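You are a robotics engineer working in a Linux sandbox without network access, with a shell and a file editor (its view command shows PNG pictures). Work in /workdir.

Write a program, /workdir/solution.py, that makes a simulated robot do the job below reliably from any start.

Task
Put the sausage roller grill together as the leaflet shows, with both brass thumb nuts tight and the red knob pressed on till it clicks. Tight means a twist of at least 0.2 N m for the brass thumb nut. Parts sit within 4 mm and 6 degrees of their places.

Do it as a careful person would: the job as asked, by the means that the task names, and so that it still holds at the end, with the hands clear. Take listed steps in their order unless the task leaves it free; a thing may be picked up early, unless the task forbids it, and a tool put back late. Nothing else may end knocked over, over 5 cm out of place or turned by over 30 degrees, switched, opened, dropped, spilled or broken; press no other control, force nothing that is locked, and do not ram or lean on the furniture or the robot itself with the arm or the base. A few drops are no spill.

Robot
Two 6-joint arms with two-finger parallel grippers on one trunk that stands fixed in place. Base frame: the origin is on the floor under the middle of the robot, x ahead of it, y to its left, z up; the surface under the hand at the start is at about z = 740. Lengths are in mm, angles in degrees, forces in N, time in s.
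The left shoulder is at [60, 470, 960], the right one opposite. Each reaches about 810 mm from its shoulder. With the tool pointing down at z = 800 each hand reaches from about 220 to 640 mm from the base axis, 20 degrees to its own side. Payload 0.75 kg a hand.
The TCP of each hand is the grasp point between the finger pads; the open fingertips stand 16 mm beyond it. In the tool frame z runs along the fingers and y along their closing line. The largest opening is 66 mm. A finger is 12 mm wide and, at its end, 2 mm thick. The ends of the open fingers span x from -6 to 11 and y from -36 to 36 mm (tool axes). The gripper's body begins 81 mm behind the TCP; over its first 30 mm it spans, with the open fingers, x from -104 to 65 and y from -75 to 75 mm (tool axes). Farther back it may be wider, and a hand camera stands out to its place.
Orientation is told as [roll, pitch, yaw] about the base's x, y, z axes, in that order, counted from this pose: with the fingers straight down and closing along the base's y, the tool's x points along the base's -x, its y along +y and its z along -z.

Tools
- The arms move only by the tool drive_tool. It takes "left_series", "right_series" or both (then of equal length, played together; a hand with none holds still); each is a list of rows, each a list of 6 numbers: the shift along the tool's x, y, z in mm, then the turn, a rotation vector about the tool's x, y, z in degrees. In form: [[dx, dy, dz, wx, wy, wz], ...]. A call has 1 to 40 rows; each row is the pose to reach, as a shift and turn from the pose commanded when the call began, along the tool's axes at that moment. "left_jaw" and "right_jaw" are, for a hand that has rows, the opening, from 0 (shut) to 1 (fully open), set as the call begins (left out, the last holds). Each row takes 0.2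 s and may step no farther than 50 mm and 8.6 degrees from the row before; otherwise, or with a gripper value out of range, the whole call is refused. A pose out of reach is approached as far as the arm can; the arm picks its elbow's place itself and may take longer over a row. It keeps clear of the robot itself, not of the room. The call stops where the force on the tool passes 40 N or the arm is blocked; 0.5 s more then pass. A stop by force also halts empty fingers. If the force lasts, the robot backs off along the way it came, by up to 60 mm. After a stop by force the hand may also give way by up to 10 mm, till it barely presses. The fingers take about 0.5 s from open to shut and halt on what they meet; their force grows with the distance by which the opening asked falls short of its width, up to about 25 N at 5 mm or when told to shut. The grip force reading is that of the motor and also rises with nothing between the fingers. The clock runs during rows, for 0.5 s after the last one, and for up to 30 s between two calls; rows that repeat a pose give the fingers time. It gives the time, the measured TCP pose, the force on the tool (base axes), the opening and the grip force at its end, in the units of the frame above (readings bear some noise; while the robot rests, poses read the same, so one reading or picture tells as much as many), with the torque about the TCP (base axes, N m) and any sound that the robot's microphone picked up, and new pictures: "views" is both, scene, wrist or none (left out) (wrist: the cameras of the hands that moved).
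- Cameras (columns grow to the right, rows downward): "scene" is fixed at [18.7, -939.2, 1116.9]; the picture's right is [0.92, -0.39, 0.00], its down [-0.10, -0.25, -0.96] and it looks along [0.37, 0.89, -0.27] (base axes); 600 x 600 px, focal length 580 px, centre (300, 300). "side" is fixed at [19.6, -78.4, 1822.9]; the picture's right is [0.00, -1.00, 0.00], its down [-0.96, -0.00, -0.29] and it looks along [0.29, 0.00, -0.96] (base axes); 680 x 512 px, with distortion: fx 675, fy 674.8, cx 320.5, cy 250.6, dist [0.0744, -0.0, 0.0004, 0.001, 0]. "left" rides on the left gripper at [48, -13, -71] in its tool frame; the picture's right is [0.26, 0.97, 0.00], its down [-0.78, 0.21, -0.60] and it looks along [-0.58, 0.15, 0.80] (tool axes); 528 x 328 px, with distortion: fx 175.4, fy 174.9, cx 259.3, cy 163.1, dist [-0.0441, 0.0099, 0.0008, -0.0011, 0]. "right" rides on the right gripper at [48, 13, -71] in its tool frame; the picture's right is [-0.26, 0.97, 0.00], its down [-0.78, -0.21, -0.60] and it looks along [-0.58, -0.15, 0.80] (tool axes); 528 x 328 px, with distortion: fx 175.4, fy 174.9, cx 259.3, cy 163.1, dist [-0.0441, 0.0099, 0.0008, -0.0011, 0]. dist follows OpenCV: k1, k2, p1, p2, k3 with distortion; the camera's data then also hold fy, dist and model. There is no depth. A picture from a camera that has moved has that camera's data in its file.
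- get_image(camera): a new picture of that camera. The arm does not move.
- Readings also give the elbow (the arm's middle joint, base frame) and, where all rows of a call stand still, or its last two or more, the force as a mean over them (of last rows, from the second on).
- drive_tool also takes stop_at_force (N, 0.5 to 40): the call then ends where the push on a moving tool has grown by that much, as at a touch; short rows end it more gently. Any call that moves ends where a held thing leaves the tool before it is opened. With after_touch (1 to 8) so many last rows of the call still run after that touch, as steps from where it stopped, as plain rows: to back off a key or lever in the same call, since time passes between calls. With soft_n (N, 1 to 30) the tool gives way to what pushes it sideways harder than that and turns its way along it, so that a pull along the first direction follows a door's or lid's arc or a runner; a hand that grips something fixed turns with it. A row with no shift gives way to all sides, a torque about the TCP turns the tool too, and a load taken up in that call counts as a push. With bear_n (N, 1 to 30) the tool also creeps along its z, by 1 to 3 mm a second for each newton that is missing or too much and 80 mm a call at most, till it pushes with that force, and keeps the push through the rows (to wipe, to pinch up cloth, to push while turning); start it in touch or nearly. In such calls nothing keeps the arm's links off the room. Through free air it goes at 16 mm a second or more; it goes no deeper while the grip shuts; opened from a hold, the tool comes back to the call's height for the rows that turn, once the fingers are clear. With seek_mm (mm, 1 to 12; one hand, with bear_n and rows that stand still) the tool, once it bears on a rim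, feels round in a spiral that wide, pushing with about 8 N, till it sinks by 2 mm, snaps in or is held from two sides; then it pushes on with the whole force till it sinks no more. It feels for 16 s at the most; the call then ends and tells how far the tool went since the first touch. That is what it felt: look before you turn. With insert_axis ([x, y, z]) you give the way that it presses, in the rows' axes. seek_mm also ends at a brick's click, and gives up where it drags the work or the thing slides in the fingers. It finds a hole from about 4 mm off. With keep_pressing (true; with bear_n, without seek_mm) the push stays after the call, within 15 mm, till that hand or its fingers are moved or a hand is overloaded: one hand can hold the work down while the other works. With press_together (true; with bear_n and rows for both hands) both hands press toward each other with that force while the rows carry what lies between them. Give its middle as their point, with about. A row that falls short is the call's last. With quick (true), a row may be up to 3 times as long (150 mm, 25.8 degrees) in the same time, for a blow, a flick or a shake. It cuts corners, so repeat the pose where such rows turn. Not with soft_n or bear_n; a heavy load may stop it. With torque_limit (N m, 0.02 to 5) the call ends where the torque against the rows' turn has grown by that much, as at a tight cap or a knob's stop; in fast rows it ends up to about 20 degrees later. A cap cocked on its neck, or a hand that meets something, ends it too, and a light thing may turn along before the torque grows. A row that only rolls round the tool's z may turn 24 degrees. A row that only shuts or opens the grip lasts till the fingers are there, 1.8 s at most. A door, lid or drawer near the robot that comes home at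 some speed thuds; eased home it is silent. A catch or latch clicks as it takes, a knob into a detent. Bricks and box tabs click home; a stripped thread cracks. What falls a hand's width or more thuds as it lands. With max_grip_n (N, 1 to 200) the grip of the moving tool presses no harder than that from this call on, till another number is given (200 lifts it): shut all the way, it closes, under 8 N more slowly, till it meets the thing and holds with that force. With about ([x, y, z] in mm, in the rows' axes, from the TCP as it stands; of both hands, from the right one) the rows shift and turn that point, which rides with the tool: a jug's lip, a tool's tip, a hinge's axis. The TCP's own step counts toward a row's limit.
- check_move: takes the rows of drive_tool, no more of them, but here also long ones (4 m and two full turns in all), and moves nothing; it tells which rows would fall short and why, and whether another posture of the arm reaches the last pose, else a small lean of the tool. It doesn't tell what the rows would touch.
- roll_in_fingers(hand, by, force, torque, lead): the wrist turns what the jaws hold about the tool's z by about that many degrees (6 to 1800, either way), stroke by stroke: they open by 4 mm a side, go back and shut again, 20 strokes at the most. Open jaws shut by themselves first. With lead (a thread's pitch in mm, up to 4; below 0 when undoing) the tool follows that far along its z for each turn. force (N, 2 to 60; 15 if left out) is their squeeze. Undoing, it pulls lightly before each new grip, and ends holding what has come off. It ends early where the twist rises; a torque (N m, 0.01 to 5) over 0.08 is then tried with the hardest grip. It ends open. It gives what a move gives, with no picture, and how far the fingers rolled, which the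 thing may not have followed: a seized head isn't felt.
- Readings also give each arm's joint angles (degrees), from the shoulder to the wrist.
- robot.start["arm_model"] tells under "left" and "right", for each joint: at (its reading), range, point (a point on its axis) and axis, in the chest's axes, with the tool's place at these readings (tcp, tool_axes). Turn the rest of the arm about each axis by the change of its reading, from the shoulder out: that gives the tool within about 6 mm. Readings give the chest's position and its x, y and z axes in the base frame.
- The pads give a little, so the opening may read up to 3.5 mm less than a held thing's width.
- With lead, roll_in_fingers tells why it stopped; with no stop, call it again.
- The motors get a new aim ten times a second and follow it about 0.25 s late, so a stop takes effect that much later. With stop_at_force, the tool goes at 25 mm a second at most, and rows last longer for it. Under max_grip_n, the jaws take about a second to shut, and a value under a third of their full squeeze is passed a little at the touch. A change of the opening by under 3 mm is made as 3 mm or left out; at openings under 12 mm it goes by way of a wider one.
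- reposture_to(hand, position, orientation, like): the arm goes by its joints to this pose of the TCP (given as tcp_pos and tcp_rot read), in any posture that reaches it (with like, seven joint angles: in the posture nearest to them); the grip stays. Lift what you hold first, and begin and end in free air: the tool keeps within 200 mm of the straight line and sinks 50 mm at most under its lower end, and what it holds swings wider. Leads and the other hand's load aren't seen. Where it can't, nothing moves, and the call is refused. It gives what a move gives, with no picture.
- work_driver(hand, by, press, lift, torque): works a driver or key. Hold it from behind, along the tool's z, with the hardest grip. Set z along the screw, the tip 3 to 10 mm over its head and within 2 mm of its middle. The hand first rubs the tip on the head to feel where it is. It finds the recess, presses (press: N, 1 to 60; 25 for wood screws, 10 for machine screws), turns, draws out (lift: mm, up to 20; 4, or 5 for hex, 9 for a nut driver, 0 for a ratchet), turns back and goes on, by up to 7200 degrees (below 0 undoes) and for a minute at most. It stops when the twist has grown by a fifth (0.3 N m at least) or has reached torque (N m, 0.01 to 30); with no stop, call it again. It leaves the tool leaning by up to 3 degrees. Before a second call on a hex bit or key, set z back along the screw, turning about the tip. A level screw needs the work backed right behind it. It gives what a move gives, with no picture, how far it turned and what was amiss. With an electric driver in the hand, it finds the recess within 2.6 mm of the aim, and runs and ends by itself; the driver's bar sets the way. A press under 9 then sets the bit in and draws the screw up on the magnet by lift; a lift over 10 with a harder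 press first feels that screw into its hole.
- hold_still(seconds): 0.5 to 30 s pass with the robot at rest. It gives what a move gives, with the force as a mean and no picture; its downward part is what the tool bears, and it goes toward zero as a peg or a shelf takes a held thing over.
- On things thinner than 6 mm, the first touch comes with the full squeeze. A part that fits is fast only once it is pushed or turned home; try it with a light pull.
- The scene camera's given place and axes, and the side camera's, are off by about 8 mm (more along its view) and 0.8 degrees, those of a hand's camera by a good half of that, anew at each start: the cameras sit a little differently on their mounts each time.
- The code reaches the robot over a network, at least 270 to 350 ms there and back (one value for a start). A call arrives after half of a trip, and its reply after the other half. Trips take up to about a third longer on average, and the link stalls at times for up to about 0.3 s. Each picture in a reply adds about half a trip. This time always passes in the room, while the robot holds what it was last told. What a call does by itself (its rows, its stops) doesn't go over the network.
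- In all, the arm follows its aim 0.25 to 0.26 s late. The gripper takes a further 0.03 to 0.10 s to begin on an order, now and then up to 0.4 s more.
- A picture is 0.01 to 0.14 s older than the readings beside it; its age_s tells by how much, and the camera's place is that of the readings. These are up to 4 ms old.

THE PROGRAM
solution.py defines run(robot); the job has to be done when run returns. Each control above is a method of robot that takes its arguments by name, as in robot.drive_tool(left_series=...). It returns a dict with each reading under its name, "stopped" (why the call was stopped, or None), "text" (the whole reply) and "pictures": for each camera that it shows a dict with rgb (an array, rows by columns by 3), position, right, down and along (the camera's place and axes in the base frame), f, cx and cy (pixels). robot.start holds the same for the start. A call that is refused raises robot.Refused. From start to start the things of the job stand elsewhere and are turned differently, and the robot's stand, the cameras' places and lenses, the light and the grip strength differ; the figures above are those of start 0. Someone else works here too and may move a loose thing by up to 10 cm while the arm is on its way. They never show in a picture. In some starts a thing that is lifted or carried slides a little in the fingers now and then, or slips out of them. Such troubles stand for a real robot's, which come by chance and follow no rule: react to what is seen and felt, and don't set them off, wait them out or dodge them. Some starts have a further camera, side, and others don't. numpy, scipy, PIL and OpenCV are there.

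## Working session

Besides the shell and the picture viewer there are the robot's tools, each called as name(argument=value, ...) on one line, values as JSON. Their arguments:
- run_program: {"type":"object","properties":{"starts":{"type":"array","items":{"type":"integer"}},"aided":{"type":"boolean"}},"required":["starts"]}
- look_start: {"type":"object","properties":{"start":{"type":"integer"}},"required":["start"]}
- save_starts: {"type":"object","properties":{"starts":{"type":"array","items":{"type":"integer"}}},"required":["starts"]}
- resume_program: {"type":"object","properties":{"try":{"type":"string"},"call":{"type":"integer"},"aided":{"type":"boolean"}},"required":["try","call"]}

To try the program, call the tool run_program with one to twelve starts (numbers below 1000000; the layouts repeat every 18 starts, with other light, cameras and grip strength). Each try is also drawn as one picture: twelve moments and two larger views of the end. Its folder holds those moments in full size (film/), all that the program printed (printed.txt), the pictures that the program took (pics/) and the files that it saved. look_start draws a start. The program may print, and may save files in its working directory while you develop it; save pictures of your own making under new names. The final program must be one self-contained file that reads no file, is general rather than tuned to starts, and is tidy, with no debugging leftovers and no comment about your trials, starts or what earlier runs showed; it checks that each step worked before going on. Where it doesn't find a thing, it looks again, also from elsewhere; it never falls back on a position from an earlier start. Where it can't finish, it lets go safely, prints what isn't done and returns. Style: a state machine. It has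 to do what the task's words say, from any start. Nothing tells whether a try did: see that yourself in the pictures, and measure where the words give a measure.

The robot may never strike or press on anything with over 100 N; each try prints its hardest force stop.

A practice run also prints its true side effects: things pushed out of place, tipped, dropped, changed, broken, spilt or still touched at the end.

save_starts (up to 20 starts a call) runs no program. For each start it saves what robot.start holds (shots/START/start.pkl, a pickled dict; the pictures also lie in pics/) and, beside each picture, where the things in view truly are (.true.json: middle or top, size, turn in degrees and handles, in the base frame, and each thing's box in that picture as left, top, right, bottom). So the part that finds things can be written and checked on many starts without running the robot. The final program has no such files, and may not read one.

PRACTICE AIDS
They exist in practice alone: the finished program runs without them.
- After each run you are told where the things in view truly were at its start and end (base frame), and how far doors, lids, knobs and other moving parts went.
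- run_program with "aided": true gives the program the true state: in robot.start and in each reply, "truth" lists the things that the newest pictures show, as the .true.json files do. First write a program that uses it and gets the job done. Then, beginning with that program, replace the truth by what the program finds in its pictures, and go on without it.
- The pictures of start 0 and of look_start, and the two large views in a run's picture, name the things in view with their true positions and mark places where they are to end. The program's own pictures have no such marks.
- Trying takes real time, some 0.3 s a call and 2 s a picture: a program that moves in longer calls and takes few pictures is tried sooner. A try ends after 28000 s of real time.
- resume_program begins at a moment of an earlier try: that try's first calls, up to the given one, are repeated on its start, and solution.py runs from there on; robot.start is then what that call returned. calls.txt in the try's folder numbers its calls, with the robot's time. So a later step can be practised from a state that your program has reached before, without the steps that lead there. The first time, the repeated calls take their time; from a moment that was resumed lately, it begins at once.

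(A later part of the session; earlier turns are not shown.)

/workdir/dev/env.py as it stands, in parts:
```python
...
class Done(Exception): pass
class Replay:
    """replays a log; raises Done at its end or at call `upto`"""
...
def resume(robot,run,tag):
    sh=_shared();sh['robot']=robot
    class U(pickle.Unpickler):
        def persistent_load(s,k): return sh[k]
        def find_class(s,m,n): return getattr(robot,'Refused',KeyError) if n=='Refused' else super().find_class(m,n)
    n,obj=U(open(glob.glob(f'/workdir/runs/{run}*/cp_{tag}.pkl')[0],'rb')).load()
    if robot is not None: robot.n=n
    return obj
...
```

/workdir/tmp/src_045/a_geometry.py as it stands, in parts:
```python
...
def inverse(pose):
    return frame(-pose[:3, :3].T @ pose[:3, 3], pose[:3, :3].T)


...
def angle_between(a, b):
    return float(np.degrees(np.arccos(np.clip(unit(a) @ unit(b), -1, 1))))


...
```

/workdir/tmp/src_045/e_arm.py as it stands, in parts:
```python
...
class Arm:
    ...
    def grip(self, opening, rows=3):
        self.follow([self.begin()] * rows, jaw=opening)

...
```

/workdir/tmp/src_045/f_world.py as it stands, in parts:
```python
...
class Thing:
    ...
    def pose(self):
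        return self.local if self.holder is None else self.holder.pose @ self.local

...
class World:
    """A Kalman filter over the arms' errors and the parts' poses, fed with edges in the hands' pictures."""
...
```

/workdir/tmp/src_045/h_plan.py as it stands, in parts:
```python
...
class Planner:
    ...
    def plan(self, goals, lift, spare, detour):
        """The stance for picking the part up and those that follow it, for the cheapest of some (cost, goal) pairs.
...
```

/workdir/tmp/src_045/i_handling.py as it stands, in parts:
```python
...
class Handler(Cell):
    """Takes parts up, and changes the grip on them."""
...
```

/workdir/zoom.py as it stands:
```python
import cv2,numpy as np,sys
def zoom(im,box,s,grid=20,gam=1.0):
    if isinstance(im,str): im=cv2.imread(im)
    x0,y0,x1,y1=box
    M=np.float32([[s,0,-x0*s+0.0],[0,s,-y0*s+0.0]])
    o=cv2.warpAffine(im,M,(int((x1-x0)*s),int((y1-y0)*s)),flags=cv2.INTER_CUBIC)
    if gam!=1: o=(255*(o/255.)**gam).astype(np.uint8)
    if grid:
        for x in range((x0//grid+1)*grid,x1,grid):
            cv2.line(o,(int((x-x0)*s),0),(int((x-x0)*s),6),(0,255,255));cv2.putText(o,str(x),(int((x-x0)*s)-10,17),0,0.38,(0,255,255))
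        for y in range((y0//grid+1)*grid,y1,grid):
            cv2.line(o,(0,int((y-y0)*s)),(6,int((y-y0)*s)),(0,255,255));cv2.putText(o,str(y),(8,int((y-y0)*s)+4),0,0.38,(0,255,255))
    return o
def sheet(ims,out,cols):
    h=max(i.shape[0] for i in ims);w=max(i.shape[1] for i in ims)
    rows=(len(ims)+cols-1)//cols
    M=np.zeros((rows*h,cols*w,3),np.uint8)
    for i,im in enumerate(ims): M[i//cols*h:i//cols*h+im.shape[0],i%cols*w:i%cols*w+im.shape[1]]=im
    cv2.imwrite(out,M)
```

run_program(starts=[30016,20054,30024,30038,30035,30059,30021,30011,30009,30014,30022,30019])

```text
start 30016: the program ran to its end; ended at 1906 s after 989 calls; force stops 0; side effects: none; picture: runs/047_start30016/film.png
truly, at the start (base frame, mm): roller grill body middle [533.0, -95.0, 818.0], turned 80.0 degrees; grease pan middle [549.0, -346.0, 762.0], turned -90.0 degrees; steel roller middle [392.0, 163.0, 774.0], turned -90.0 degrees; steel roller middle [450.0, 163.0, 774.0], turned -90.0 degrees; steel roller middle [508.0, 164.0, 774.0], turned -90.0 degrees; steel roller middle [566.0, 164.0, 774.0], turned -90.0 degrees; steel roller middle [624.0, 165.0, 774.0], turned -90.0 degrees; black keeper bar middle [552.0, -463.0, 757.0], turned -90.0 degrees; black keeper bar middle [553.0, -513.0, 757.0], turned -90.0 degrees; brass thumb nut middle [381.0, 9.0, 760.0], turned 5.0 degrees; brass thumb nut middle [405.0, -506.0, 760.0], turned -64.0 degrees; red heat knob middle [390.0, -377.0, 763.0], turned 43.0 degrees; roller cradle middle [507.0, 164.0, 764.0], turned -90.0 degrees; blue prep board middle [509.0, -111.0, 746.0], turned -90.0 degrees
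truly, at the end (base frame, mm): roller grill body middle [534.0, -96.0, 818.0], turned 80.0 degrees; grease pan middle [542.0, -129.0, 808.0], turned 80.0 degrees; steel roller middle [496.0, -120.0, 836.0], turned -100.0 degrees; steel roller middle [529.0, -128.0, 836.0], turned -100.0 degrees; steel roller middle [561.0, -132.0, 836.0], turned -100.0 degrees; steel roller middle [594.0, -139.0, 836.0], turned -100.0 degrees; steel roller middle [463.0, -114.0, 836.0], turned 80.0 degrees; black keeper bar middle [542.0, -44.0, 865.0], turned -100.0 degrees; black keeper bar middle [513.0, -211.0, 865.0], turned -100.0 degrees; brass thumb nut middle [632.0, -60.0, 879.0], turned -22.0 degrees; brass thumb nut middle [602.0, -227.0, 879.0], turned -139.0 degrees; red heat knob middle [595.0, -10.0, 826.0], turned 85.0 degrees; roller cradle middle [506.0, 164.0, 764.0], turned -89.0 degrees
Done: the pan
Done: roller 1
Done: roller 2
Done: roller 3
Trouble in fit: roller 4 is not in its place
Done: roller 4
Done: roller 5
Done: bar 1
Done: bar 2
Done: nut 1
Done: nut 2
Done: the knob
The grill is put together.

start 20054: the program ran to its end; ended at 1547 s after 761 calls; force stops 2, the hardest at 40 N; side effects: none; picture: runs/047_start20054/film.png
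truly, at the start (base frame, mm): roller grill body middle [470.0, -111.0, 818.0], turned -90.0 degrees; grease pan middle [498.0, -345.0, 762.0], turned -90.0 degrees; steel roller middle [345.0, 165.0, 774.0], turned -90.0 degrees; steel roller middle [403.0, 165.0, 774.0], turned -90.0 degrees; steel roller middle [461.0, 165.0, 774.0], turned -90.0 degrees; steel roller middle [519.0, 165.0, 774.0], turned -90.0 degrees; steel roller middle [577.0, 165.0, 774.0], turned -90.0 degrees; black keeper bar middle [500.0, -462.0, 757.0], turned -90.0 degrees; black keeper bar middle [500.0, -512.0, 757.0], turned -90.0 degrees; brass thumb nut middle [290.0, -43.0, 752.0], turned -127.0 degrees; brass thumb nut middle [317.0, -406.0, 760.0], turned 131.0 degrees; red heat knob middle [348.0, -477.0, 763.0], turned -113.0 degrees; blue prep board middle [460.0, -110.0, 746.0], turned -90.0 degrees; roller cradle middle [460.0, 165.0, 764.0], turned -90.0 degrees
truly, at the end (base frame, mm): roller grill body middle [469.0, -111.0, 818.0], turned -90.0 degrees; grease pan middle [456.0, -78.0, 808.0], turned -90.0 degrees; steel roller middle [436.0, -76.0, 836.0], turned -90.0 degrees; steel roller middle [470.0, -77.0, 836.0], turned -90.0 degrees; steel roller middle [503.0, -77.0, 836.0], turned -90.0 degrees; steel roller middle [535.0, -78.0, 836.0], turned -90.0 degrees; steel roller middle [404.0, -77.0, 836.0], turned -90.0 degrees; black keeper bar middle [470.0, -164.0, 865.0], turned -90.0 degrees; black keeper bar middle [470.0, 8.0, 865.0], turned -90.0 degrees; brass thumb nut middle [379.0, -163.0, 879.0], turned 41.0 degrees; brass thumb nut middle [380.0, 7.0, 879.0], turned -157.0 degrees; red heat knob middle [424.0, -205.0, 826.0], turned -12.0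 degrees; roller cradle middle [460.0, 165.0, 764.0], turned -90.0 degrees
Done: the pan
Done: roller 1
Done: roller 2
Done: roller 3
Done: roller 4
Done: roller 5
Trouble in fit: bar 1 is not in its place
Done: bar 1
Trouble in fit: stopped in row 8 (right hand): the force on the tool passed its limit at 40 N (the readings are from after the stop); the commanded pose is now the measured one
Trouble in fit: stopped in row 22 (right hand): the force on the tool passed its limit at 40 N (the readings are from after the stop); the commanded pose is now the measured one
Done: bar 2
Done: nut 1
Done: nut 2
Done: the knob
The grill is put together.

start 30024: the program ran to its end; ended at 1422 s after 698 calls; force stops 0; side effects: none; picture: runs/047_start30024/film.png
truly, at the start (base frame, mm): roller grill body middle [412.0, -67.0, 818.0], turned 167.0 degrees; grease pan middle [448.0, -295.0, 762.0], turned -90.0 degrees; steel roller middle [295.0, 215.0, 774.0], turned -90.0 degrees; steel roller middle [353.0, 215.0, 774.0], turned -90.0 degrees; steel roller middle [411.0, 215.0, 774.0], turned -90.0 degrees; steel roller middle [469.0, 215.0, 774.0], turned -90.0 degrees; steel roller middle [527.0, 215.0, 774.0], turned -90.0 degrees; black keeper bar middle [450.0, -412.0, 757.0], turned -90.0 degrees; black keeper bar middle [450.0, -462.0, 757.0], turned -90.0 degrees; brass thumb nut middle [266.0, -227.0, 760.0], turned -48.0 degrees; brass thumb nut middle [272.0, -346.0, 760.0], turned 149.0 degrees; red heat knob middle [293.0, -439.0, 763.0], turned -131.0 degrees; blue prep board middle [410.0, -60.0, 746.0], turned -90.0 degrees; roller cradle middle [410.0, 215.0, 764.0], turned -90.0 degrees; roller grill leaflet middle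 [692.0, -14.0, 873.0], turned -88.0 degrees
truly, at the end (base frame, mm): roller grill body middle [412.0, -67.0, 818.0], turned 167.0 degrees; grease pan middle [446.0, -61.0, 808.0], turned 167.0 degrees; steel roller middle [429.0, -139.0, 836.0], turned 167.0 degrees; steel roller middle [435.0, -105.0, 836.0], turned 167.0 degrees; steel roller middle [451.0, -41.0, 836.0], turned -13.0 degrees; steel roller middle [458.0, -10.0, 836.0], turned -13.0 degrees; steel roller middle [443.0, -73.0, 836.0], turned 167.0 degrees; black keeper bar middle [361.0, -55.0, 865.0], turned -13.0 degrees; black keeper bar middle [526.0, -93.0, 865.0], turned 167.0 degrees; brass thumb nut middle [381.0, 32.0, 879.0], turned -53.0 degrees; brass thumb nut middle [546.0, -5.0, 879.0], turned 32.0 degrees; red heat knob middle [330.0, -2.0, 826.0], turned -143.0 degrees; roller cradle middle [411.0, 215.0, 764.0], turned -90.0 degrees
Done: the pan
Done: roller 1
Done: roller 2
Done: roller 3
Done: roller 4
Done: roller 5
Done: bar 1
Done: bar 2
Done: nut 1
Done: nut 2
Done: the knob
The grill is put together.

start 30038: the program ran to its end; ended at 1377 s after 676 calls; force stops 0; side effects: none; picture: runs/047_start30038/film.png
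truly, at the start (base frame, mm): roller grill body middle [478.0, -78.0, 818.0], turned 11.0 degrees; grease pan middle [498.0, -345.0, 762.0], turned -90.0 degrees; steel roller middle [345.0, 165.0, 774.0], turned -90.0 degrees; steel roller middle [403.0, 165.0, 774.0], turned -90.0 degrees; steel roller middle [461.0, 165.0, 774.0], turned -90.0 degrees; steel roller middle [519.0, 165.0, 774.0], turned -90.0 degrees; steel roller middle [577.0, 165.0, 774.0], turned -90.0 degrees; black keeper bar middle [500.0, -462.0, 757.0], turned -90.0 degrees; black keeper bar middle [500.0, -512.0, 757.0], turned -90.0 degrees; brass thumb nut middle [306.0, -284.0, 760.0], turned 27.0 degrees; brass thumb nut middle [342.0, -370.0, 760.0], turned -90.0 degrees; red heat knob middle [345.0, -445.0, 763.0], turned -90.0 degrees; blue prep board middle [460.0, -110.0, 746.0], turned -90.0 degrees; roller cradle middle [460.0, 165.0, 764.0], turned -90.0 degrees; roller grill leaflet middle [776.0, -73.0, 873.0], turned -93.0 degrees
truly, at the end (base frame, mm): roller grill body middle [477.0, -79.0, 818.0], turned 11.0 degrees; grease pan middle [448.0, -98.0, 808.0], turned 11.0 degrees; steel roller middle [450.0, -118.0, 836.0], turned 11.0 degrees; steel roller middle [439.0, -52.0, 836.0], turned 11.0 degrees; steel roller middle [433.0, -19.0, 836.0], turned 11.0 degrees; steel roller middle [446.0, -84.0, 836.0], turned -169.0 degrees; steel roller middle [458.0, -149.0, 836.0], turned 11.0 degrees; black keeper bar middle [529.0, -68.0, 865.0], turned 10.0 degrees; black keeper bar middle [361.0, -101.0, 865.0], turned 11.0 degrees; brass thumb nut middle [545.0, -158.0, 879.0], turned -60.0 degrees; brass thumb nut middle [378.0, -189.0, 879.0], turned -82.0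 degrees; red heat knob middle [578.0, -106.0, 826.0], turned -140.0 degrees; roller cradle middle [462.0, 165.0, 764.0], turned -90.0 degrees; blue prep board middle [460.0, -110.0, 746.0], turned -90.0 degrees
Done: the pan
Done: roller 1
Done: roller 2
Done: roller 3
Trouble in fetch: the roller has been moved
Done: roller 4
Done: roller 5
Done: bar 1
Done: bar 2
Done: nut 1
Done: nut 2
Done: the knob
The grill is put together.

start 30035: the program ran to its end; ended at 1252 s after 602 calls; force stops 0; side effects: none; picture: runs/047_start30035/film.png
truly, at the start (base frame, mm): roller grill body middle [438.0, -54.0, 818.0], turned 26.0 degrees; grease pan middle [498.0, -295.0, 762.0], turned -90.0 degrees; steel roller middle [345.0, 215.0, 774.0], turned -90.0 degrees; steel roller middle [403.0, 215.0, 774.0], turned -90.0 degrees; steel roller middle [461.0, 215.0, 774.0], turned -90.0 degrees; steel roller middle [519.0, 215.0, 774.0], turned -90.0 degrees; steel roller middle [577.0, 215.0, 774.0], turned -90.0 degrees; black keeper bar middle [500.0, -412.0, 757.0], turned -90.0 degrees; black keeper bar middle [491.0, -463.0, 757.0], turned -90.0 degrees; brass thumb nut middle [320.0, -235.0, 760.0], turned -142.0 degrees; brass thumb nut middle [342.0, -320.0, 760.0], turned -90.0 degrees; red heat knob middle [345.0, -395.0, 763.0], turned -90.0 degrees; roller cradle middle [460.0, 215.0, 764.0], turned -90.0 degrees; blue prep board middle [460.0, -60.0, 746.0], turned -90.0 degrees
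truly, at the end (base frame, mm): roller grill body middle [438.0, -55.0, 818.0], turned 25.0 degrees; grease pan middle [415.0, -80.0, 808.0], turned 25.0 degrees; steel roller middle [393.0, -39.0, 836.0], turned 25.0 degrees; steel roller middle [379.0, -9.0, 836.0], turned 25.0 degrees; steel roller middle [409.0, -68.0, 836.0], turned -155.0 degrees; steel roller middle [422.0, -98.0, 836.0], turned -155.0 degrees; steel roller middle [436.0, -128.0, 836.0], turned 25.0 degrees; black keeper bar middle [485.0, -33.0, 865.0], turned -155.0 degrees; black keeper bar middle [332.0, -104.0, 865.0], turned 25.0 degrees; brass thumb nut middle [524.0, -114.0, 879.0], turned -123.0 degrees; brass thumb nut middle [370.0, -186.0, 879.0], turned -113.0 degrees; red heat knob middle [543.0, -55.0, 826.0], turned -15.0 degrees; roller cradle middle [461.0, 214.0, 764.0], turned -90.0 degrees
Done: the pan
Done: roller 1
Done: roller 2
Done: roller 3
Done: roller 4
Done: roller 5
Done: bar 1
Done: bar 2
Done: nut 1
Done: nut 2
Done: the knob
The grill is put together.

start 30059: the program ran to its end; ended at 1250 s after 554 calls; force stops 0; side effects: none; picture: runs/047_start30059/film.png
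truly, at the start (base frame, mm): roller grill body middle [457.0, 62.0, 818.0], turned -91.0 degrees; grease pan middle [483.0, -173.0, 762.0], turned -91.0 degrees; steel roller middle [335.0, 339.0, 774.0], turned -91.0 degrees; steel roller middle [393.0, 339.0, 774.0], turned -91.0 degrees; steel roller middle [451.0, 338.0, 774.0], turned -91.0 degrees; steel roller middle [509.0, 337.0, 774.0], turned -91.0 degrees; steel roller middle [567.0, 336.0, 774.0], turned -91.0 degrees; black keeper bar middle [507.0, -289.0, 757.0], turned 91.0 degrees; black keeper bar middle [482.0, -340.0, 757.0], turned -91.0 degrees; brass thumb nut middle [311.0, -13.0, 760.0], turned -92.0 degrees; brass thumb nut middle [338.0, -283.0, 760.0], turned 130.0 degrees; red heat knob middle [335.0, -344.0, 763.0], turned -62.0 degrees; blue prep board middle [447.0, 63.0, 746.0], turned -91.0 degrees; roller cradle middle [451.0, 338.0, 764.0], turned -91.0 degrees
truly, at the end (base frame, mm): roller grill body middle [457.0, 63.0, 818.0], turned -91.0 degrees; grease pan middle [445.0, 94.0, 808.0], turned -91.0 degrees; steel roller middle [425.0, 97.0, 836.0], turned -91.0 degrees; steel roller middle [458.0, 96.0, 836.0], turned -91.0 degrees; steel roller middle [492.0, 96.0, 836.0], turned -91.0 degrees; steel roller middle [524.0, 94.0, 836.0], turned 89.0 degrees; steel roller middle [392.0, 97.0, 836.0], turned -91.0 degrees; black keeper bar middle [458.0, 9.0, 865.0], turned 89.0 degrees; black keeper bar middle [460.0, 179.0, 865.0], turned -91.0 degrees; brass thumb nut middle [367.0, 11.0, 879.0], turned 158.0 degrees; brass thumb nut middle [369.0, 181.0, 879.0], turned -12.0 degrees; red heat knob middle [411.0, -31.0, 826.0], turned 46.0 degrees; roller cradle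 middle [452.0, 338.0, 764.0], turned -91.0 degrees
Done: the pan
Done: roller 1
Done: roller 2
Done: roller 3
Done: roller 4
Done: roller 5
Done: bar 1
Trouble in fetch: the bar has been moved
Trouble in fetch: the fingers did not get to the bar
Done: bar 2
Done: nut 1
Done: nut 2
Done: the knob
The grill is put together.

start 30021: the program ran to its end; ended at 1282 s after 628 calls; force stops 1, the hardest at 40 N; side effects: none; picture: runs/047_start30021/film.png
truly, at the start (base frame, mm): roller grill body middle [470.0, -111.0, 818.0], turned -90.0 degrees; grease pan middle [498.0, -345.0, 762.0], turned -90.0 degrees; steel roller middle [345.0, 165.0, 774.0], turned -90.0 degrees; steel roller middle [403.0, 165.0, 774.0], turned -90.0 degrees; steel roller middle [461.0, 165.0, 774.0], turned -90.0 degrees; steel roller middle [519.0, 165.0, 774.0], turned -90.0 degrees; steel roller middle [577.0, 165.0, 774.0], turned -90.0 degrees; black keeper bar middle [500.0, -462.0, 757.0], turned -90.0 degrees; black keeper bar middle [500.0, -512.0, 757.0], turned -90.0 degrees; brass thumb nut middle [306.0, -206.0, 760.0], turned -54.0 degrees; brass thumb nut middle [339.0, -498.0, 760.0], turned -157.0 degrees; red heat knob middle [320.0, -426.0, 763.0], turned -163.0 degrees; blue prep board middle [460.0, -110.0, 746.0], turned -90.0 degrees; roller cradle middle [460.0, 165.0, 764.0], turned -90.0 degrees
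truly, at the end (base frame, mm): roller grill body middle [470.0, -110.0, 818.0], turned -90.0 degrees; grease pan middle [456.0, -77.0, 808.0], turned -90.0 degrees; steel roller middle [437.0, -78.0, 836.0], turned -90.0 degrees; steel roller middle [471.0, -76.0, 836.0], turned -90.0 degrees; steel roller middle [503.0, -77.0, 836.0], turned -90.0 degrees; steel roller middle [537.0, -76.0, 836.0], turned -90.0 degrees; steel roller middle [404.0, -76.0, 836.0], turned -90.0 degrees; black keeper bar middle [469.0, -163.0, 865.0], turned -90.0 degrees; black keeper bar middle [471.0, 8.0, 865.0], turned 90.0 degrees; brass thumb nut middle [380.0, -163.0, 879.0], turned -107.0 degrees; brass thumb nut middle [380.0, 7.0, 879.0], turned -52.0 degrees; red heat knob middle [425.0, -205.0, 826.0], turned -73.0 degrees; roller cradle middle [459.0, 165.0, 764.0], turned -90.0 degrees; blue prep board middle [460.0, -110.0, 746.0], turned -90.0 degrees
Done: the pan
Done: roller 1
Done: roller 2
Done: roller 3
Done: roller 4
Done: roller 5
Done: bar 1
Trouble in fit: stopped in row 12 (right hand): the force on the tool passed its limit at 40 N (the readings are from after the stop); the commanded pose is now the measured one
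Done: bar 2
Done: nut 1
Done: nut 2
Done: the knob
The grill is put together.

start 30011: the program ran to its end; ended at 1031 s after 452 calls; force stops 0; side effects: none; picture: runs/047_start30011/film.png
truly, at the start (base frame, mm): roller grill body middle [420.0, -61.0, 818.0], turned -90.0 degrees; grease pan middle [448.0, -295.0, 762.0], turned -90.0 degrees; steel roller middle [295.0, 215.0, 774.0], turned -90.0 degrees; steel roller middle [353.0, 215.0, 774.0], turned -90.0 degrees; steel roller middle [411.0, 215.0, 774.0], turned -90.0 degrees; steel roller middle [469.0, 215.0, 774.0], turned -90.0 degrees; steel roller middle [527.0, 215.0, 774.0], turned -90.0 degrees; black keeper bar middle [450.0, -412.0, 757.0], turned -90.0 degrees; black keeper bar middle [450.0, -462.0, 757.0], turned -90.0 degrees; brass thumb nut middle [270.0, -159.0, 760.0], turned -76.0 degrees; brass thumb nut middle [292.0, -320.0, 760.0], turned -90.0 degrees; red heat knob middle [312.0, -415.0, 763.0], turned -120.0 degrees; blue prep board middle [410.0, -60.0, 746.0], turned -90.0 degrees; roller cradle middle [410.0, 215.0, 764.0], turned -90.0 degrees; roller grill leaflet middle [698.0, -105.0, 873.0], turned -92.0 degrees
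truly, at the end (base frame, mm): roller grill body middle [420.0, -60.0, 818.0], turned -90.0 degrees; grease pan middle [407.0, -27.0, 808.0], turned -90.0 degrees; steel roller middle [387.0, -27.0, 836.0], turned -90.0 degrees; steel roller middle [420.0, -28.0, 836.0], turned -90.0 degrees; steel roller middle [453.0, -26.0, 836.0], turned -90.0 degrees; steel roller middle [486.0, -28.0, 836.0], turned -90.0 degrees; steel roller middle [354.0, -29.0, 836.0], turned -90.0 degrees; black keeper bar middle [420.0, -113.0, 865.0], turned -90.0 degrees; black keeper bar middle [421.0, 58.0, 865.0], turned 90.0 degrees; brass thumb nut middle [330.0, -113.0, 879.0], turned -36.0 degrees; brass thumb nut middle [330.0, 57.0, 879.0], turned -6.0 degrees; red heat knob middle [375.0, -155.0, 826.0], turned -30.0 degrees; roller cradle middle [412.0, 215.0, 764.0], turned -90.0 degrees
Done: the pan
Done: roller 1
Done: roller 2
Done: roller 3
Done: roller 4
Done: roller 5
Done: bar 1
Done: bar 2
Done: nut 1
Done: nut 2
Done: the knob
The grill is put together.

start 30009: the program ran to its end; ended at 1199 s after 531 calls; force stops 0; side effects: none; picture: runs/047_start30009/film.png
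truly, at the start (base frame, mm): roller grill body middle [466.0, -63.0, 818.0], turned -91.0 degrees; grease pan middle [490.0, -298.0, 762.0], turned -91.0 degrees; steel roller middle [345.0, 215.0, 774.0], turned -91.0 degrees; steel roller middle [403.0, 214.0, 774.0], turned -91.0 degrees; steel roller middle [461.0, 213.0, 774.0], turned -91.0 degrees; steel roller middle [519.0, 212.0, 774.0], turned -91.0 degrees; steel roller middle [577.0, 211.0, 774.0], turned -91.0 degrees; black keeper bar middle [450.0, -419.0, 757.0], turned 87.0 degrees; black keeper bar middle [489.0, -465.0, 757.0], turned -91.0 degrees; brass thumb nut middle [282.0, -82.0, 753.0], turned 88.0 degrees; brass thumb nut middle [333.0, -320.0, 760.0], turned -91.0 degrees; red heat knob middle [331.0, -369.0, 763.0], turned -16.0 degrees; blue prep board middle [456.0, -62.0, 746.0], turned -91.0 degrees; roller cradle middle [460.0, 213.0, 764.0], turned -91.0 degrees
truly, at the end (base frame, mm): roller grill body middle [466.0, -63.0, 818.0], turned -91.0 degrees; grease pan middle [452.0, -31.0, 808.0], turned -91.0 degrees; steel roller middle [434.0, -29.0, 836.0], turned -91.0 degrees; steel roller middle [466.0, -29.0, 836.0], turned -91.0 degrees; steel roller middle [500.0, -32.0, 836.0], turned -91.0 degrees; steel roller middle [533.0, -33.0, 836.0], turned -91.0 degrees; steel roller middle [400.0, -29.0, 836.0], turned -91.0 degrees; black keeper bar middle [464.0, -115.0, 865.0], turned 89.0 degrees; black keeper bar middle [468.0, 54.0, 865.0], turned -91.0 degrees; brass thumb nut middle [375.0, -114.0, 879.0], turned 156.0 degrees; brass thumb nut middle [378.0, 56.0, 879.0], turned -127.0 degrees; red heat knob middle [419.0, -157.0, 826.0], turned 62.0 degrees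; roller cradle middle [461.0, 213.0, 764.0], turned -91.0 degrees
Done: the pan
Done: roller 1
Done: roller 2
Done: roller 3
Done: roller 4
Done: roller 5
Done: bar 1
Done: bar 2
Done: nut 1
Trouble in fetch: the nut has been moved
Done: nut 2
Done: the knob
The grill is put together.

start 30014: the program ran to its end; ended at 1120 s after 512 calls; force stops 0; side effects: none; picture: runs/047_start30014/film.png
truly, at the start (base frame, mm): roller grill body middle [468.0, -99.0, 818.0], turned -90.0 degrees; grease pan middle [497.0, -333.0, 762.0], turned -90.0 degrees; steel roller middle [341.0, 176.0, 774.0], turned -90.0 degrees; steel roller middle [399.0, 176.0, 774.0], turned -90.0 degrees; steel roller middle [457.0, 176.0, 774.0], turned -90.0 degrees; steel roller middle [515.0, 177.0, 774.0], turned -90.0 degrees; steel roller middle [573.0, 177.0, 774.0], turned -90.0 degrees; black keeper bar middle [500.0, -450.0, 757.0], turned -90.0 degrees; black keeper bar middle [500.0, -500.0, 757.0], turned -90.0 degrees; brass thumb nut middle [305.0, -124.0, 760.0], turned -12.0 degrees; brass thumb nut middle [349.0, -380.0, 760.0], turned 51.0 degrees; red heat knob middle [325.0, -507.0, 763.0], turned 36.0 degrees; roller cradle middle [457.0, 176.0, 764.0], turned -90.0 degrees; blue prep board middle [458.0, -99.0, 746.0], turned -90.0 degrees
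truly, at the end (base frame, mm): roller grill body middle [468.0, -99.0, 818.0], turned -90.0 degrees; grease pan middle [454.0, -67.0, 808.0], turned -90.0 degrees; steel roller middle [435.0, -68.0, 836.0], turned -90.0 degrees; steel roller middle [469.0, -65.0, 836.0], turned -90.0 degrees; steel roller middle [501.0, -65.0, 836.0], turned -90.0 degrees; steel roller middle [534.0, -66.0, 836.0], turned -90.0 degrees; steel roller middle [402.0, -67.0, 836.0], turned -90.0 degrees; black keeper bar middle [468.0, -152.0, 865.0], turned -90.0 degrees; black keeper bar middle [468.0, 19.0, 865.0], turned 90.0 degrees; brass thumb nut middle [378.0, -152.0, 879.0], turned -17.0 degrees; brass thumb nut middle [377.0, 18.0, 879.0], turned 2.0 degrees; red heat knob middle [424.0, -194.0, 826.0], turned 147.0 degrees; roller cradle middle [456.0, 176.0, 764.0], turned -90.0 degrees
Done: the pan
Done: roller 1
Done: roller 2
Done: roller 3
Done: roller 4
Done: roller 5
Done: bar 1
Trouble in fetch: the bar is no longer between the fingers
Done: bar 2
Done: nut 1
Done: nut 2
Done: the knob
The grill is put together.

start 30022: the program ran to its end; ended at 1339 s after 672 calls; force stops 0; side effects: none; picture: runs/047_start30022/film.png
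truly, at the start (base frame, mm): roller grill body middle [534.0, -161.0, 818.0], turned -93.0 degrees; grease pan middle [548.0, -395.0, 762.0], turned -90.0 degrees; steel roller middle [395.0, 115.0, 774.0], turned -90.0 degrees; steel roller middle [453.0, 115.0, 774.0], turned -90.0 degrees; steel roller middle [511.0, 115.0, 774.0], turned -90.0 degrees; steel roller middle [569.0, 115.0, 774.0], turned -90.0 degrees; steel roller middle [627.0, 115.0, 774.0], turned -90.0 degrees; black keeper bar middle [550.0, -512.0, 757.0], turned -90.0 degrees; black keeper bar middle [550.0, -562.0, 757.0], turned -90.0 degrees; brass thumb nut middle [341.0, -169.0, 752.0], turned -151.0 degrees; brass thumb nut middle [376.0, -427.0, 760.0], turned -146.0 degrees; red heat knob middle [365.0, -501.0, 763.0], turned 44.0 degrees; blue prep board middle [510.0, -160.0, 746.0], turned -90.0 degrees; roller cradle middle [510.0, 115.0, 764.0], turned -90.0 degrees
truly, at the end (base frame, mm): roller grill body middle [534.0, -161.0, 818.0], turned -93.0 degrees; grease pan middle [523.0, -129.0, 808.0], turned -93.0 degrees; steel roller middle [470.0, -126.0, 836.0], turned -93.0 degrees; steel roller middle [503.0, -125.0, 836.0], turned -93.0 degrees; steel roller middle [536.0, -127.0, 836.0], turned -93.0 degrees; steel roller middle [569.0, -130.0, 836.0], turned -93.0 degrees; steel roller middle [602.0, -131.0, 836.0], turned -93.0 degrees; black keeper bar middle [530.0, -214.0, 865.0], turned -93.0 degrees; black keeper bar middle [541.0, -43.0, 865.0], turned 87.0 degrees; brass thumb nut middle [441.0, -208.0, 879.0], turned -160.0 degrees; brass thumb nut middle [451.0, -39.0, 879.0], turned -66.0 degrees; red heat knob middle [484.0, -253.0, 826.0], turned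 149.0 degrees; blue prep board middle [510.0, -160.0, 746.0], turned -90.0 degrees; roller cradle middle [509.0, 115.0, 764.0], turned -90.0 degrees
Done: the pan
Done: roller 1
Done: roller 2
Done: roller 3
Done: roller 4
Done: roller 5
Done: bar 1
Done: bar 2
Done: nut 1
Trouble in fasten: the fingers did not get to the nut
Done: nut 2
Done: the knob
The grill is put together.

start 30019: the program ran to its end; ended at 1060 s after 479 calls; force stops 0; side effects: none; picture: runs/047_start30019/film.png
truly, at the start (base frame, mm): roller grill body middle [452.0, -92.0, 818.0], turned -91.0 degrees; grease pan middle [476.0, -327.0, 762.0], turned -91.0 degrees; steel roller middle [332.0, 186.0, 774.0], turned -91.0 degrees; steel roller middle [390.0, 185.0, 774.0], turned -91.0 degrees; steel roller middle [448.0, 183.0, 774.0], turned -91.0 degrees; steel roller middle [506.0, 182.0, 774.0], turned -91.0 degrees; steel roller middle [564.0, 181.0, 774.0], turned -91.0 degrees; black keeper bar middle [573.0, -451.0, 757.0], turned 84.0 degrees; black keeper bar middle [475.0, -494.0, 757.0], turned -91.0 degrees; brass thumb nut middle [299.0, -56.0, 760.0], turned 137.0 degrees; brass thumb nut middle [403.0, -443.0, 760.0], turned -102.0 degrees; red heat knob middle [333.0, -473.0, 763.0], turned -53.0 degrees; blue prep board middle [442.0, -91.0, 746.0], turned -91.0 degrees; roller cradle middle [448.0, 183.0, 764.0], turned -91.0 degrees; roller grill leaflet middle [738.0, -60.0, 873.0], turned -94.0 degrees
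truly, at the end (base frame, mm): roller grill body middle [452.0, -92.0, 818.0], turned -91.0 degrees; grease pan middle [440.0, -58.0, 808.0], turned -91.0 degrees; steel roller middle [421.0, -58.0, 836.0], turned -91.0 degrees; steel roller middle [453.0, -59.0, 836.0], turned -91.0 degrees; steel roller middle [487.0, -60.0, 836.0], turned -91.0 degrees; steel roller middle [520.0, -63.0, 836.0], turned -91.0 degrees; steel roller middle [386.0, -58.0, 836.0], turned -91.0 degrees; black keeper bar middle [451.0, -145.0, 865.0], turned 89.0 degrees; black keeper bar middle [455.0, 26.0, 865.0], turned 89.0 degrees; brass thumb nut middle [361.0, -143.0, 879.0], turned 147.0 degrees; brass thumb nut middle [365.0, 27.0, 879.0], turned -47.0 degrees; red heat knob middle [406.0, -186.0, 826.0], turned 49.0 degrees; roller cradle middle [447.0, 184.0, 764.0], turned -91.0 degrees
Done: the pan
Done: roller 1
Done: roller 2
Done: roller 3
Done: roller 4
Done: roller 5
Done: bar 1
Done: bar 2
Done: nut 1
Done: nut 2
Trouble in fetch: the knob has been moved
Done: the knob
The grill is put together.
```

```bash
cd /workdir; for r in 047_start30021 047_start20054; do echo "#### $r"; awk '/== fetch bar 1/{p=1} /== choose nut 1/{p=0} p' runs/$r/log.txt | grep -v -E "settle|track|checkpoint|located|spotted" | cut -c1-150; done
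```

```text
#### 047_start30021
== fetch bar 1 424.7 call 219
plan [('r', 0, [3.0, 0.0, 18.0]), ('r', 0, [3.0, 0.0, 18.0])]
  gripped bar 14.8 [-0.  -0.7 -0.5 -0.3 -0.1  0.2]
== fit bar 1 437.4 call 228
  steer [[0.6, -0.6, 0.2], [0.5, -0.9, -1.6]] 0.68/168
  lowered [[1.0, 0.0, -8.1], [1.0, 0.4, -8.4]] [2.4 2.5 2.6]
  steer [[1.0, -0.1, 1.2], [1.0, 0.0, 1.0]] 0.67/116
  lowered [[1.5, -0.2, -8.8], [1.5, 1.2, -7.7]] [7.7 4.  2.3]
  down [[1.3, -0.2, 0.8], [1.3, 0.1, 1.3]] [-2.9 -1.2  2.4]
  released True [[-0.1, 0.1, -0.0], [-0.1, 0.0, -0.1]]
== fasten bar 1 477.2 call 250
== check bar 1 477.2 call 250
  checked [-0.1  0.1 -0. ]
== choose bar 2 477.2 call 250
== fetch bar 2 477.2 call 250
plan [('r', 30, [9.0, 0.0, 16.0]), ('r', 30, [9.0, 0.0, 16.0])]
  gripped bar 14.8 [-0.2  0.1 -0.  -0.1  0.  -0. ]
== fit bar 2 492.1 call 258
  steer [[0.3, -0.6, -1.1], [0.3, -0.2, -1.5]] 0.69/66
  lowered [[0.6, 1.0, -3.7], [0.6, -0.2, -4.1]] [-4.5 -8.   2.6]
  steer [[0.5, 0.4, 2.2], [0.5, -0.4, 1.8]] 0.63/45
  lowered [[2.1, 2.4, 5.4], [2.1, 1.7, 5.1]] [ 5.2  6.8 18.6]
  lowered [[4.7, 5.0, 4.9], [4.7, 3.6, 5.6]] [ 6.   7.4 21.5]
  steer [[2.3, -1.6, 1.9], [2.3, 0.5, 2.4]] 0.69/49
  steer [[2.3, -1.7, 1.8], [2.3, 0.4, 2.4]] 0.71/46
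  steer [[2.2, -1.8, 1.7], [2.2, 0.3, 2.4]] 0.74/44
  lowered [[2.7, -1.1, 4.6], [2.8, 0.5, 5.7]] [-2.7 -3.9 30.6]
stopped: stopped in row 12 (right hand): the force on the tool passed its limit at 40 N (the readings are from after the stop); the commanded pose is 
TROUBLE in fit: stopped in row 12 (right hand): the force on the tool passed its limit at 40 N (the readings are from after the stop); the commanded p
== recover bar 2 548.0 call 285
== fetch bar 2 578.1 call 299
plan [('r', 30, [29.0, 0.0, 16.0]), ('r', 30, [29.0, 0.0, 16.0])]
  gripped bar 14.8 [ 1.3 -0.6  0.8  0.  -0.3 -0.5]
      ODD body 0.27/65
== fit bar 2 593.6 call 310
  steer [[-0.8, 0.2, 0.0], [-0.8, 0.8, -0.3]] 0.66/76
  lowered [[-1.5, 3.2, -3.2], [-1.5, 0.8, -3.8]] [-5.3 -7.8  2.1]
  steer [[-1.4, 0.0, 1.2], [-1.4, 1.5, 1.7]] 0.64/73
  steer [[-1.6, -0.1, 1.4], [-1.6, 1.5, 1.8]] 0.64/66
  steer [[-1.6, -0.2, 1.5], [-1.6, 1.4, 1.8]] 0.61/62
  lowered [[-2.6, 0.3, -13.4], [-2.6, 0.4, -15.5]] [-7.7 -7.5  2.7]
  released True [[0.1, 0.0, -0.0], [0.1, -0.2, -0.1]]
== fasten bar 2 631.6 call 332
== check bar 2 631.6 call 332
  checked [ 0.1 -0.1 -0. ]
#### 047_start20054
== fetch bar 1 411.8 call 214
plan [('r', 0, [3.0, 0.0, 18.0]), ('r', 0, [3.0, 0.0, 18.0])]
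  gripped bar 15.0 [-0.3  0.2  0.2 -0.1 -0.   0.1]
== fit bar 1 423.4 call 222
  steer [[0.8, 0.1, -1.0], [0.8, -0.8, -1.0]] 0.70/140
  lowered [[1.2, 0.9, -1.9], [1.0, 3.9, -8.6]] [2.4 2.2 3.4]
  lowered [[2.3, -0.7, -7.1], [2.0, -1.3, -17.7]] [0.9 0.8 0.9]
  steer [[2.1, -0.8, 1.9], [2.1, 0.2, 1.3]] 0.71/131
  steer [[2.2, -0.7, 1.2], [2.2, -2.9, -1.2]] 0.70/156
  steer [[2.3, -1.0, 0.3], [2.3, -3.2, 1.7]] 0.69/162
  lowered [[2.2, -0.5, -7.6], [2.2, 0.1, -4.2]] [12.8  0.6  6.5]
  down [[1.8, -0.7, 2.4], [1.8, -0.7, 4.2]] [14.2  2.2  8.2]
  down [[1.7, -0.5, -0.7], [1.7, -0.6, 0.2]] [15.5  1.2  9.7]
  released True [[1.5, 10.2, 22.3], [0.0, 0.6, 1.3]]
  confirmed [[1.7, 10.1, 22.3], [0.2, 0.5, 0.9]]
TROUBLE in fit: bar 1 is not in its place
== recover bar 1 484.4 call 258
== fetch bar 1 500.4 call 268
plan [('r', 7, [3.0, 0.0, 18.0]), ('r', 0, [3.0, 0.0, 18.0])]
  gripped bar 15.0 [ 0.4 -0.3  0.4  0.1  0.1  0.4]
== fit bar 1 518.2 call 277
  steer [[-0.7, -0.3, 0.8], [-0.7, -0.5, -1.2]] 0.65/175
  lowered [[-1.1, 3.0, -7.0], [-1.1, 2.0, -7.3]] [-7.4 -5.7 -0.9]
  steer [[-1.6, -0.6, -0.4], [-1.6, 0.2, -1.5]] 0.70/160
  steer [[-2.0, 1.3, -0.6], [-2.0, 1.1, -0.2]] 0.62/193
  steer [[-2.4, 1.2, -0.5], [-2.4, 1.2, -0.4]] 0.61/203
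  lowered [[-2.6, 0.9, 1.7], [-2.6, 1.5, 1.1]] [-17.3  -7.1  12.7]
  lowered [[-2.7, -0.1, -13.1], [-2.7, 1.2, -17.9]] [-13.9  -4.1  13. ]
  released True [[0.0, -0.9, -0.1], [0.0, -0.7, -0.1]]
== fasten bar 1 562.3 call 306
== check bar 1 562.3 call 306
  checked [ 0.  -0.8 -0.1]
== choose bar 2 562.3 call 306
== fetch bar 2 562.3 call 306
plan [('r', 30, [9.0, 0.0, 16.0]), ('r', 30, [9.0, 0.0, 16.0])]
  gripped bar 15.0 [ 0.4  0.7  0.1  0.1 -0.2  0. ]
== fit bar 2 583.8 call 316
  steer [[-1.2, 0.1, 0.7], [-1.2, -0.2, -0.9]] 0.70/117
  lowered [[0.0, 0.7, -3.8], [0.0, 1.1, -4.3]] [4.9 8.1 4.5]
  steer [[0.7, 0.0, 1.8], [0.7, -0.8, 1.7]] 0.63/68
  lowered [[2.3, 3.0, 5.1], [2.3, 2.1, 5.1]] [ 2.4  2.8 13.9]
  lowered [[4.4, 5.6, 4.5], [4.4, 4.4, 5.7]] [ 5.1  8.1 22. ]
  steer [[0.3, -1.3, 1.9], [0.3, 0.7, 2.6]] 0.63/78
  steer [[0.3, -1.5, 2.0], [0.3, 0.6, 2.5]] 0.66/80
  steer [[0.2, -1.6, 2.0], [0.2, 0.6, 2.4]] 0.68/78
  lowered [[1.7, 0.5, 5.0], [1.7, 1.6, 5.6]] [ -8.2 -12.8  24.8]
  lowered [[4.9, 4.5, 3.7], [5.0, 3.7, 7.2]] [ 1.2  1.1 35.6]
  steer [[2.7, 2.2, 1.9], [2.7, 2.4, 2.9]] 0.49/108
  steer [[2.4, 2.4, 2.1], [2.4, 2.6, 2.9]] 0.45/114
  steer [[2.1, 2.4, 2.3], [2.1, 2.5, 2.8]] 0.46/115
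stopped: stopped in row 8 (right hand): the force on the tool passed its limit at 40 N (the readings are from after the stop); the commanded pose is n
TROUBLE in fit: stopped in row 8 (right hand): the force on the tool passed its limit at 40 N (the readings are from after the stop); the commanded po
== recover bar 2 651.8 call 351
== fetch bar 2 683.0 call 365
plan [('r', 30, [29.0, 0.0, 16.0]), ('r', 30, [29.0, 0.0, 16.0])]
      ODD body 0.30/57
  gripped bar 15.0 [ 0.2 -0.3 -0.7  0.1  0.1 -0.1]
      ODD body 0.32/66
== fit bar 2 695.7 call 373
  steer [[0.2, -0.0, 0.5], [0.2, -1.0, -1.0]] 0.50/44
  lowered [[0.1, 3.5, -3.4], [0.1, 2.6, -3.8]] [-3.7 -6.8  1.5]
  steer [[-0.7, -0.4, 2.9], [-0.7, 0.1, 1.8]] 0.48/46
  lowered [[1.7, 4.3, 6.3], [1.7, 4.8, 5.5]] [-2.  -0.8 11. ]
  lowered [[3.9, 7.0, 5.1], [4.0, 4.6, 5.7]] [ 6.2 11.7 21.5]
  steer [[2.4, -2.0, 3.0], [2.4, 1.2, 2.1]] 0.57/58
  steer [[2.4, -2.1, 3.0], [2.4, 1.0, 2.1]] 0.59/63
  steer [[2.4, -2.2, 3.0], [2.4, 0.9, 2.1]] 0.60/55
  lowered [[2.9, -1.0, 5.2], [2.9, 0.8, 5.4]] [ 0.   2.5 31.7]
  lowered [[4.5, 1.0, 2.8], [4.6, 1.7, 5.9]] [-1.5 -2.4 35.4]
  steer [[4.3, -0.4, 1.0], [4.3, 0.2, 2.5]] 0.65/93
  steer [[4.3, -0.4, 1.0], [4.3, 0.1, 2.4]] 0.61/88
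  steer [[4.3, -0.4, 0.9], [4.3, 0.1, 2.6]] 0.61/79
stopped: stopped in row 22 (right hand): the force on the tool passed its limit at 40 N (the readings are from after the stop); the commanded pose is 
TROUBLE in fit: stopped in row 22 (right hand): the force on the tool passed its limit at 40 N (the readings are from after the stop); the commanded p
== recover bar 2 759.4 call 404
== fetch bar 2 792.4 call 420
plan [('r', 30, [-24.0, 0.0, 19.0]), ('r', 30, [-24.0, 0.0, 19.0])]
      ODD body 0.17/64
      ODD body 0.09/45
  gripped bar 15.0 [ 0.3  2.1  1.7 -0.  -0.2  0.6]
      ODD body 0.25/74
== fit bar 2 808.2 call 428
  steer [[0.7, -1.1, 0.5], [0.7, -0.2, 0.3]] 0.33/70
      ODD body 0.30/85
  lowered [[0.4, -0.9, -5.2], [0.4, 0.6, -5.9]] [-2.6 -4.   0.4]
  steer [[-0.4, 0.1, -1.3], [-0.4, 0.9, -0.0]] 0.37/79
  lowered [[1.1, -0.1, -6.6], [1.1, 1.0, -6.5]] [-2.5 -5.1  0.2]
  down [[0.9, 0.2, -0.0], [0.9, 0.4, 1.1]] [-1.1 -4.3  2.4]
  released True [[0.0, 0.6, -0.1], [0.0, 0.3, -0.1]]
== fasten bar 2 844.3 call 449
== check bar 2 844.3 call 449
  checked [ 0.   0.5 -0.1]
```

```bash
cd /workdir && cat > dev/t74.py <<'EOF'
import glob,re,sys,numpy as np,cv2
def sharp(f):
    g=cv2.imread(f).astype(np.float32).mean(2)
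    def gm(s):
        b=cv2.GaussianBlur(g,(0,0),s);return np.hypot(cv2.Sobel(b,cv2.CV_32F,1,0),cv2.Sobel(b,cv2.CV_32F,0,1))
    return np.percentile(gm(.7),99)/np.percentile(gm(2.5),99)
rows=[]
for f in sorted(glob.glob('runs/04[0127]_*/log.txt')+glob.glob('runs/038_*/log.txt')):
    d=f[:-8];cur=None;plan=None
    S={h[0]:sharp(f'{d}/pics/000_{h}.png') for h in('left','right')}
    for l in open(f):
        if l.startswith('plan'): plan=eval(l[5:])[-1]
        if l.startswith('=='):
            cur=None
            if l.startswith('== fit bar'): cur=[d[5:],S[plan[0]],plan[0],plan[1],plan[2][0],[]];rows.append(cur)
        if cur and l.startswith('  lowered'):
            m=eval(l[10:l.index(']]')+2]);F=[float(x) for x in l[l.index(']]')+2:].strip()[1:-1].split()]
            cur[-1].append((min(m[0][2],m[1][2]),max(m[0][2],m[1][2]),F[2],F[0]))
rows.sort(key=lambda r:r[1])
for lo,hi in((0,1.85),(1.85,2.0),(2.0,2.15),(2.15,9)):
    r=[x for x in rows if lo<=x[1]<hi];print(lo,hi,len(r),'mean lowerings',np.mean([len(x[-1]) for x in r]).round(2),'>3:',sum(len(x[-1])>3 for x in r))
for x in rows:
    if len(x[-1])>3: print(x[0],f'{x[1]:.2f}',x[2:5],' '.join(f'{a:.0f}/{b:.0f}({F:.0f})' for a,b,F,_ in x[-1]))
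EOF
python dev/t74.py
```

```text
0 1.85 24 mean lowerings 2.54 >3: 4
1.85 2.0 19 mean lowerings 2.47 >3: 3
2.0 2.15 38 mean lowerings 2.26 >3: 3
2.15 9 25 mean lowerings 2.0 >3: 0
047_start30038 1.72 ['r', 30, 29.0] -3/-2(2) -5/-2(11) -10/-9(-0) -9/-7(0)
047_start20054 1.73 ['r', 30, 9.0] -4/-4(4) 5/5(14) 4/6(22) 5/6(25) 4/7(36)
047_start20054 1.73 ['r', 30, 29.0] -4/-3(2) 6/6(11) 5/6(22) 5/5(32) 3/6(35)
047_start30021 1.77 ['r', 30, 9.0] -4/-4(3) 5/5(19) 5/6(22) 5/6(31)
038_start142 1.86 ['r', 30, 29.0] -5/-4(1) 6/8(4) -8/7(17) -24/15(8) -26/15(11) -47/17(-1) -58/15(9)
038_start142 1.86 ['r', 30, 9.0] -6/-2(-0) -20/-14(-1) -13/5(0) -21/-7(1)
047_start30059 1.96 ['l', 20, 27.0] -3/-2(4) -3/-2(12) -10/-9(-0) -8/-6(2)
042_start5584 2.03 ['r', 30, 9.0] -4/-2(4) -4/-2(12) -20/-17(0) -8/-6(-1)
038_start76 2.12 ['r', 30, 9.0] -4/-2(7) 6/7(17) 5/8(23) -15/-13(26)
042_start6129 2.14 ['r', 20, 27.0] -3/-1(8) -2/-2(14) -2/-1(3) -18/-17(0) -8/-6(3)
```

```bash
cd /workdir/dev && export OMP_NUM_THREADS=1 OPENBLAS_NUM_THREADS=1 && cat rp.py | head -30; cat > t75.py <<'EOF'
# in-hand drift of the bar estimate (in the bar's axes at the grip) after each check_load
from env import *
import env
env.log=lambda *a:None;env.save=lambda *a:None
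def one(run,tag,most=7):
    R=Replay(run);A=resume(R,run,tag);R.i=R.n;out=[];first=[]
    put=World.put;cl=Handler.check_load
    def p(s,t,pose,d,h=None):
        put(s,t,pose,d,h)
        if isinstance(h,Arm): first[:]=[pose.copy()]
    def c(s,t):
        cl(s,t);d=inverse(first[0])@t.local;out.append(f'{d[0,3]:.1f},{d[2,3]:.1f}')
        if len(out)>=most: raise Done()
    World.put=p;Handler.check_load=c
    try:
        st=A.fetch
        while st.__name__ in('fetch','fit'): st=st()
    except (Done,Trouble) as e: pass
    World.put=put;Handler.check_load=cl
    print(run,tag,A.stance.arm.name[0],round(angle_between(A.stance.grip.pose[:3,2],-Z)),' | '.join(out),flush=True)
for run in sys.argv[1:]:
    for tag in('bar1','bar2'): one(run,tag)
EOF
(python t75.py 047_start20054 047_start30021 047_start30038 > ../tmp/o1 2>&1 &) ; python t75.py 047_start30014 047_start30019 047_start30009; sleep 5; cat ../tmp/o1
```

```text
# usage: rp.py run checkpoint state cols scale call...   replays with the present code, drawing the model on some pictures
from env import *
import env
def replay(run,tag,state,upto,hook=None,patch=None):
    R=Replay(run,upto);A=resume(R,run,tag);R.i=R.n
    class N:
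        def __get__(s,o,t): return o.i
        def __set__(s,o,v): pass
    Replay.n=N()
    env.save=lambda *a:None
    ol=Cell.look
    def look(s,arm,*a,**k):
        r=ol(s,arm,*a,**k)
        if hook: hook(s,arm,R.i)
        return r
    Cell.look=look;A.take_stock=getattr(A,state)
    if patch: patch(A)
    try: A.run()
    except Done as e: print('end',e)
    Cell.look=ol;del Replay.n
    return A
def overlay(C,arm,s):
    W=C.world;E,_=W.edges(arm,W.known());E.search(arm.picture,4);E.weight=E.weigh(np.zeros(len(E.points)),1.)[0]
    return draw(arm.picture,E,s)
if __name__=='__main__':
    run,tag,state,cols,s,*calls=sys.argv[1:];calls=sorted(map(int,calls));ims=[];s=float(s);last=calls[-1]+12
    env.log=lambda *a:None
    def hook(C,arm,i):
        if calls and i>=calls[0]:
            calls.pop(0);im=overlay(C,arm,s);cv2.putText(im,str(i),(4,im.shape[0]-6),0,.6,(0,255,255),2);ims.append(im)
047_start30014 bar1 r 0 0.2,0.5 | 0.5,0.3 | 0.7,0.2 | 0.8,0.1 | 1.0,0.1 | 0.9,0.1
047_start30014 bar2 r 30 
047_start30019 bar1 r 0 0.0,0.7 | 0.1,0.7 | 0.2,0.9 | 0.3,1.0 | 0.3,1.1 | 0.4,1.1
047_start30019 bar2 r 30 0.1,0.9 | 0.5,1.3 | 0.8,1.5 | 0.8,1.5 | 0.8,1.5 | 0.7,1.5
047_start30009 bar1 r 10 0.0,-0.1 | -0.0,-0.4 | -0.0,-0.3 | 0.1,-0.1 | 0.2,0.1 | 0.3,0.2
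047_start30009 bar2 l 30 0.3,-0.2 | 0.5,-0.2 | 0.3,0.9 | 0.5,1.1 | 0.6,1.2 | 0.7,1.1 | 1.1,1.0
047_start20054 bar1 r 0 0.2,-0.0 | 0.6,-0.2 | 1.2,-0.2 | 1.5,-0.3 | 2.3,-0.3 | 2.6,-0.4 | 2.8,-0.5
047_start20054 bar2 r 30 2.1,-0.6 | 2.9,-0.6 | 3.5,-0.5 | 3.9,-0.5 | 4.0,-0.4 | 4.1,-0.2 | 3.8,0.3
047_start30021 bar1 r 0 0.2,0.1 | 0.5,-0.2 | 1.0,-0.2 | 1.5,-0.1 | 1.8,-0.2 | 2.1,-0.2
047_start30021 bar2 r 30 0.9,0.7 | 3.7,-1.0 | 4.0,-1.1 | 4.1,-1.2 | 4.2,-1.3 | 4.3,-1.2 | 3.9,-0.7
047_start30038 bar1 r 30 0.3,0.5 | 0.8,0.4 | 1.0,0.3 | 0.8,0.4 | 0.8,0.4 | 1.2,0.6 | 1.1,0.4
047_start30038 bar2 r 0 0.2,0.2 | 0.6,0.4 | 1.0,0.7 | 1.5,0.8 | 1.9,0.8 | 2.3,0.8
```

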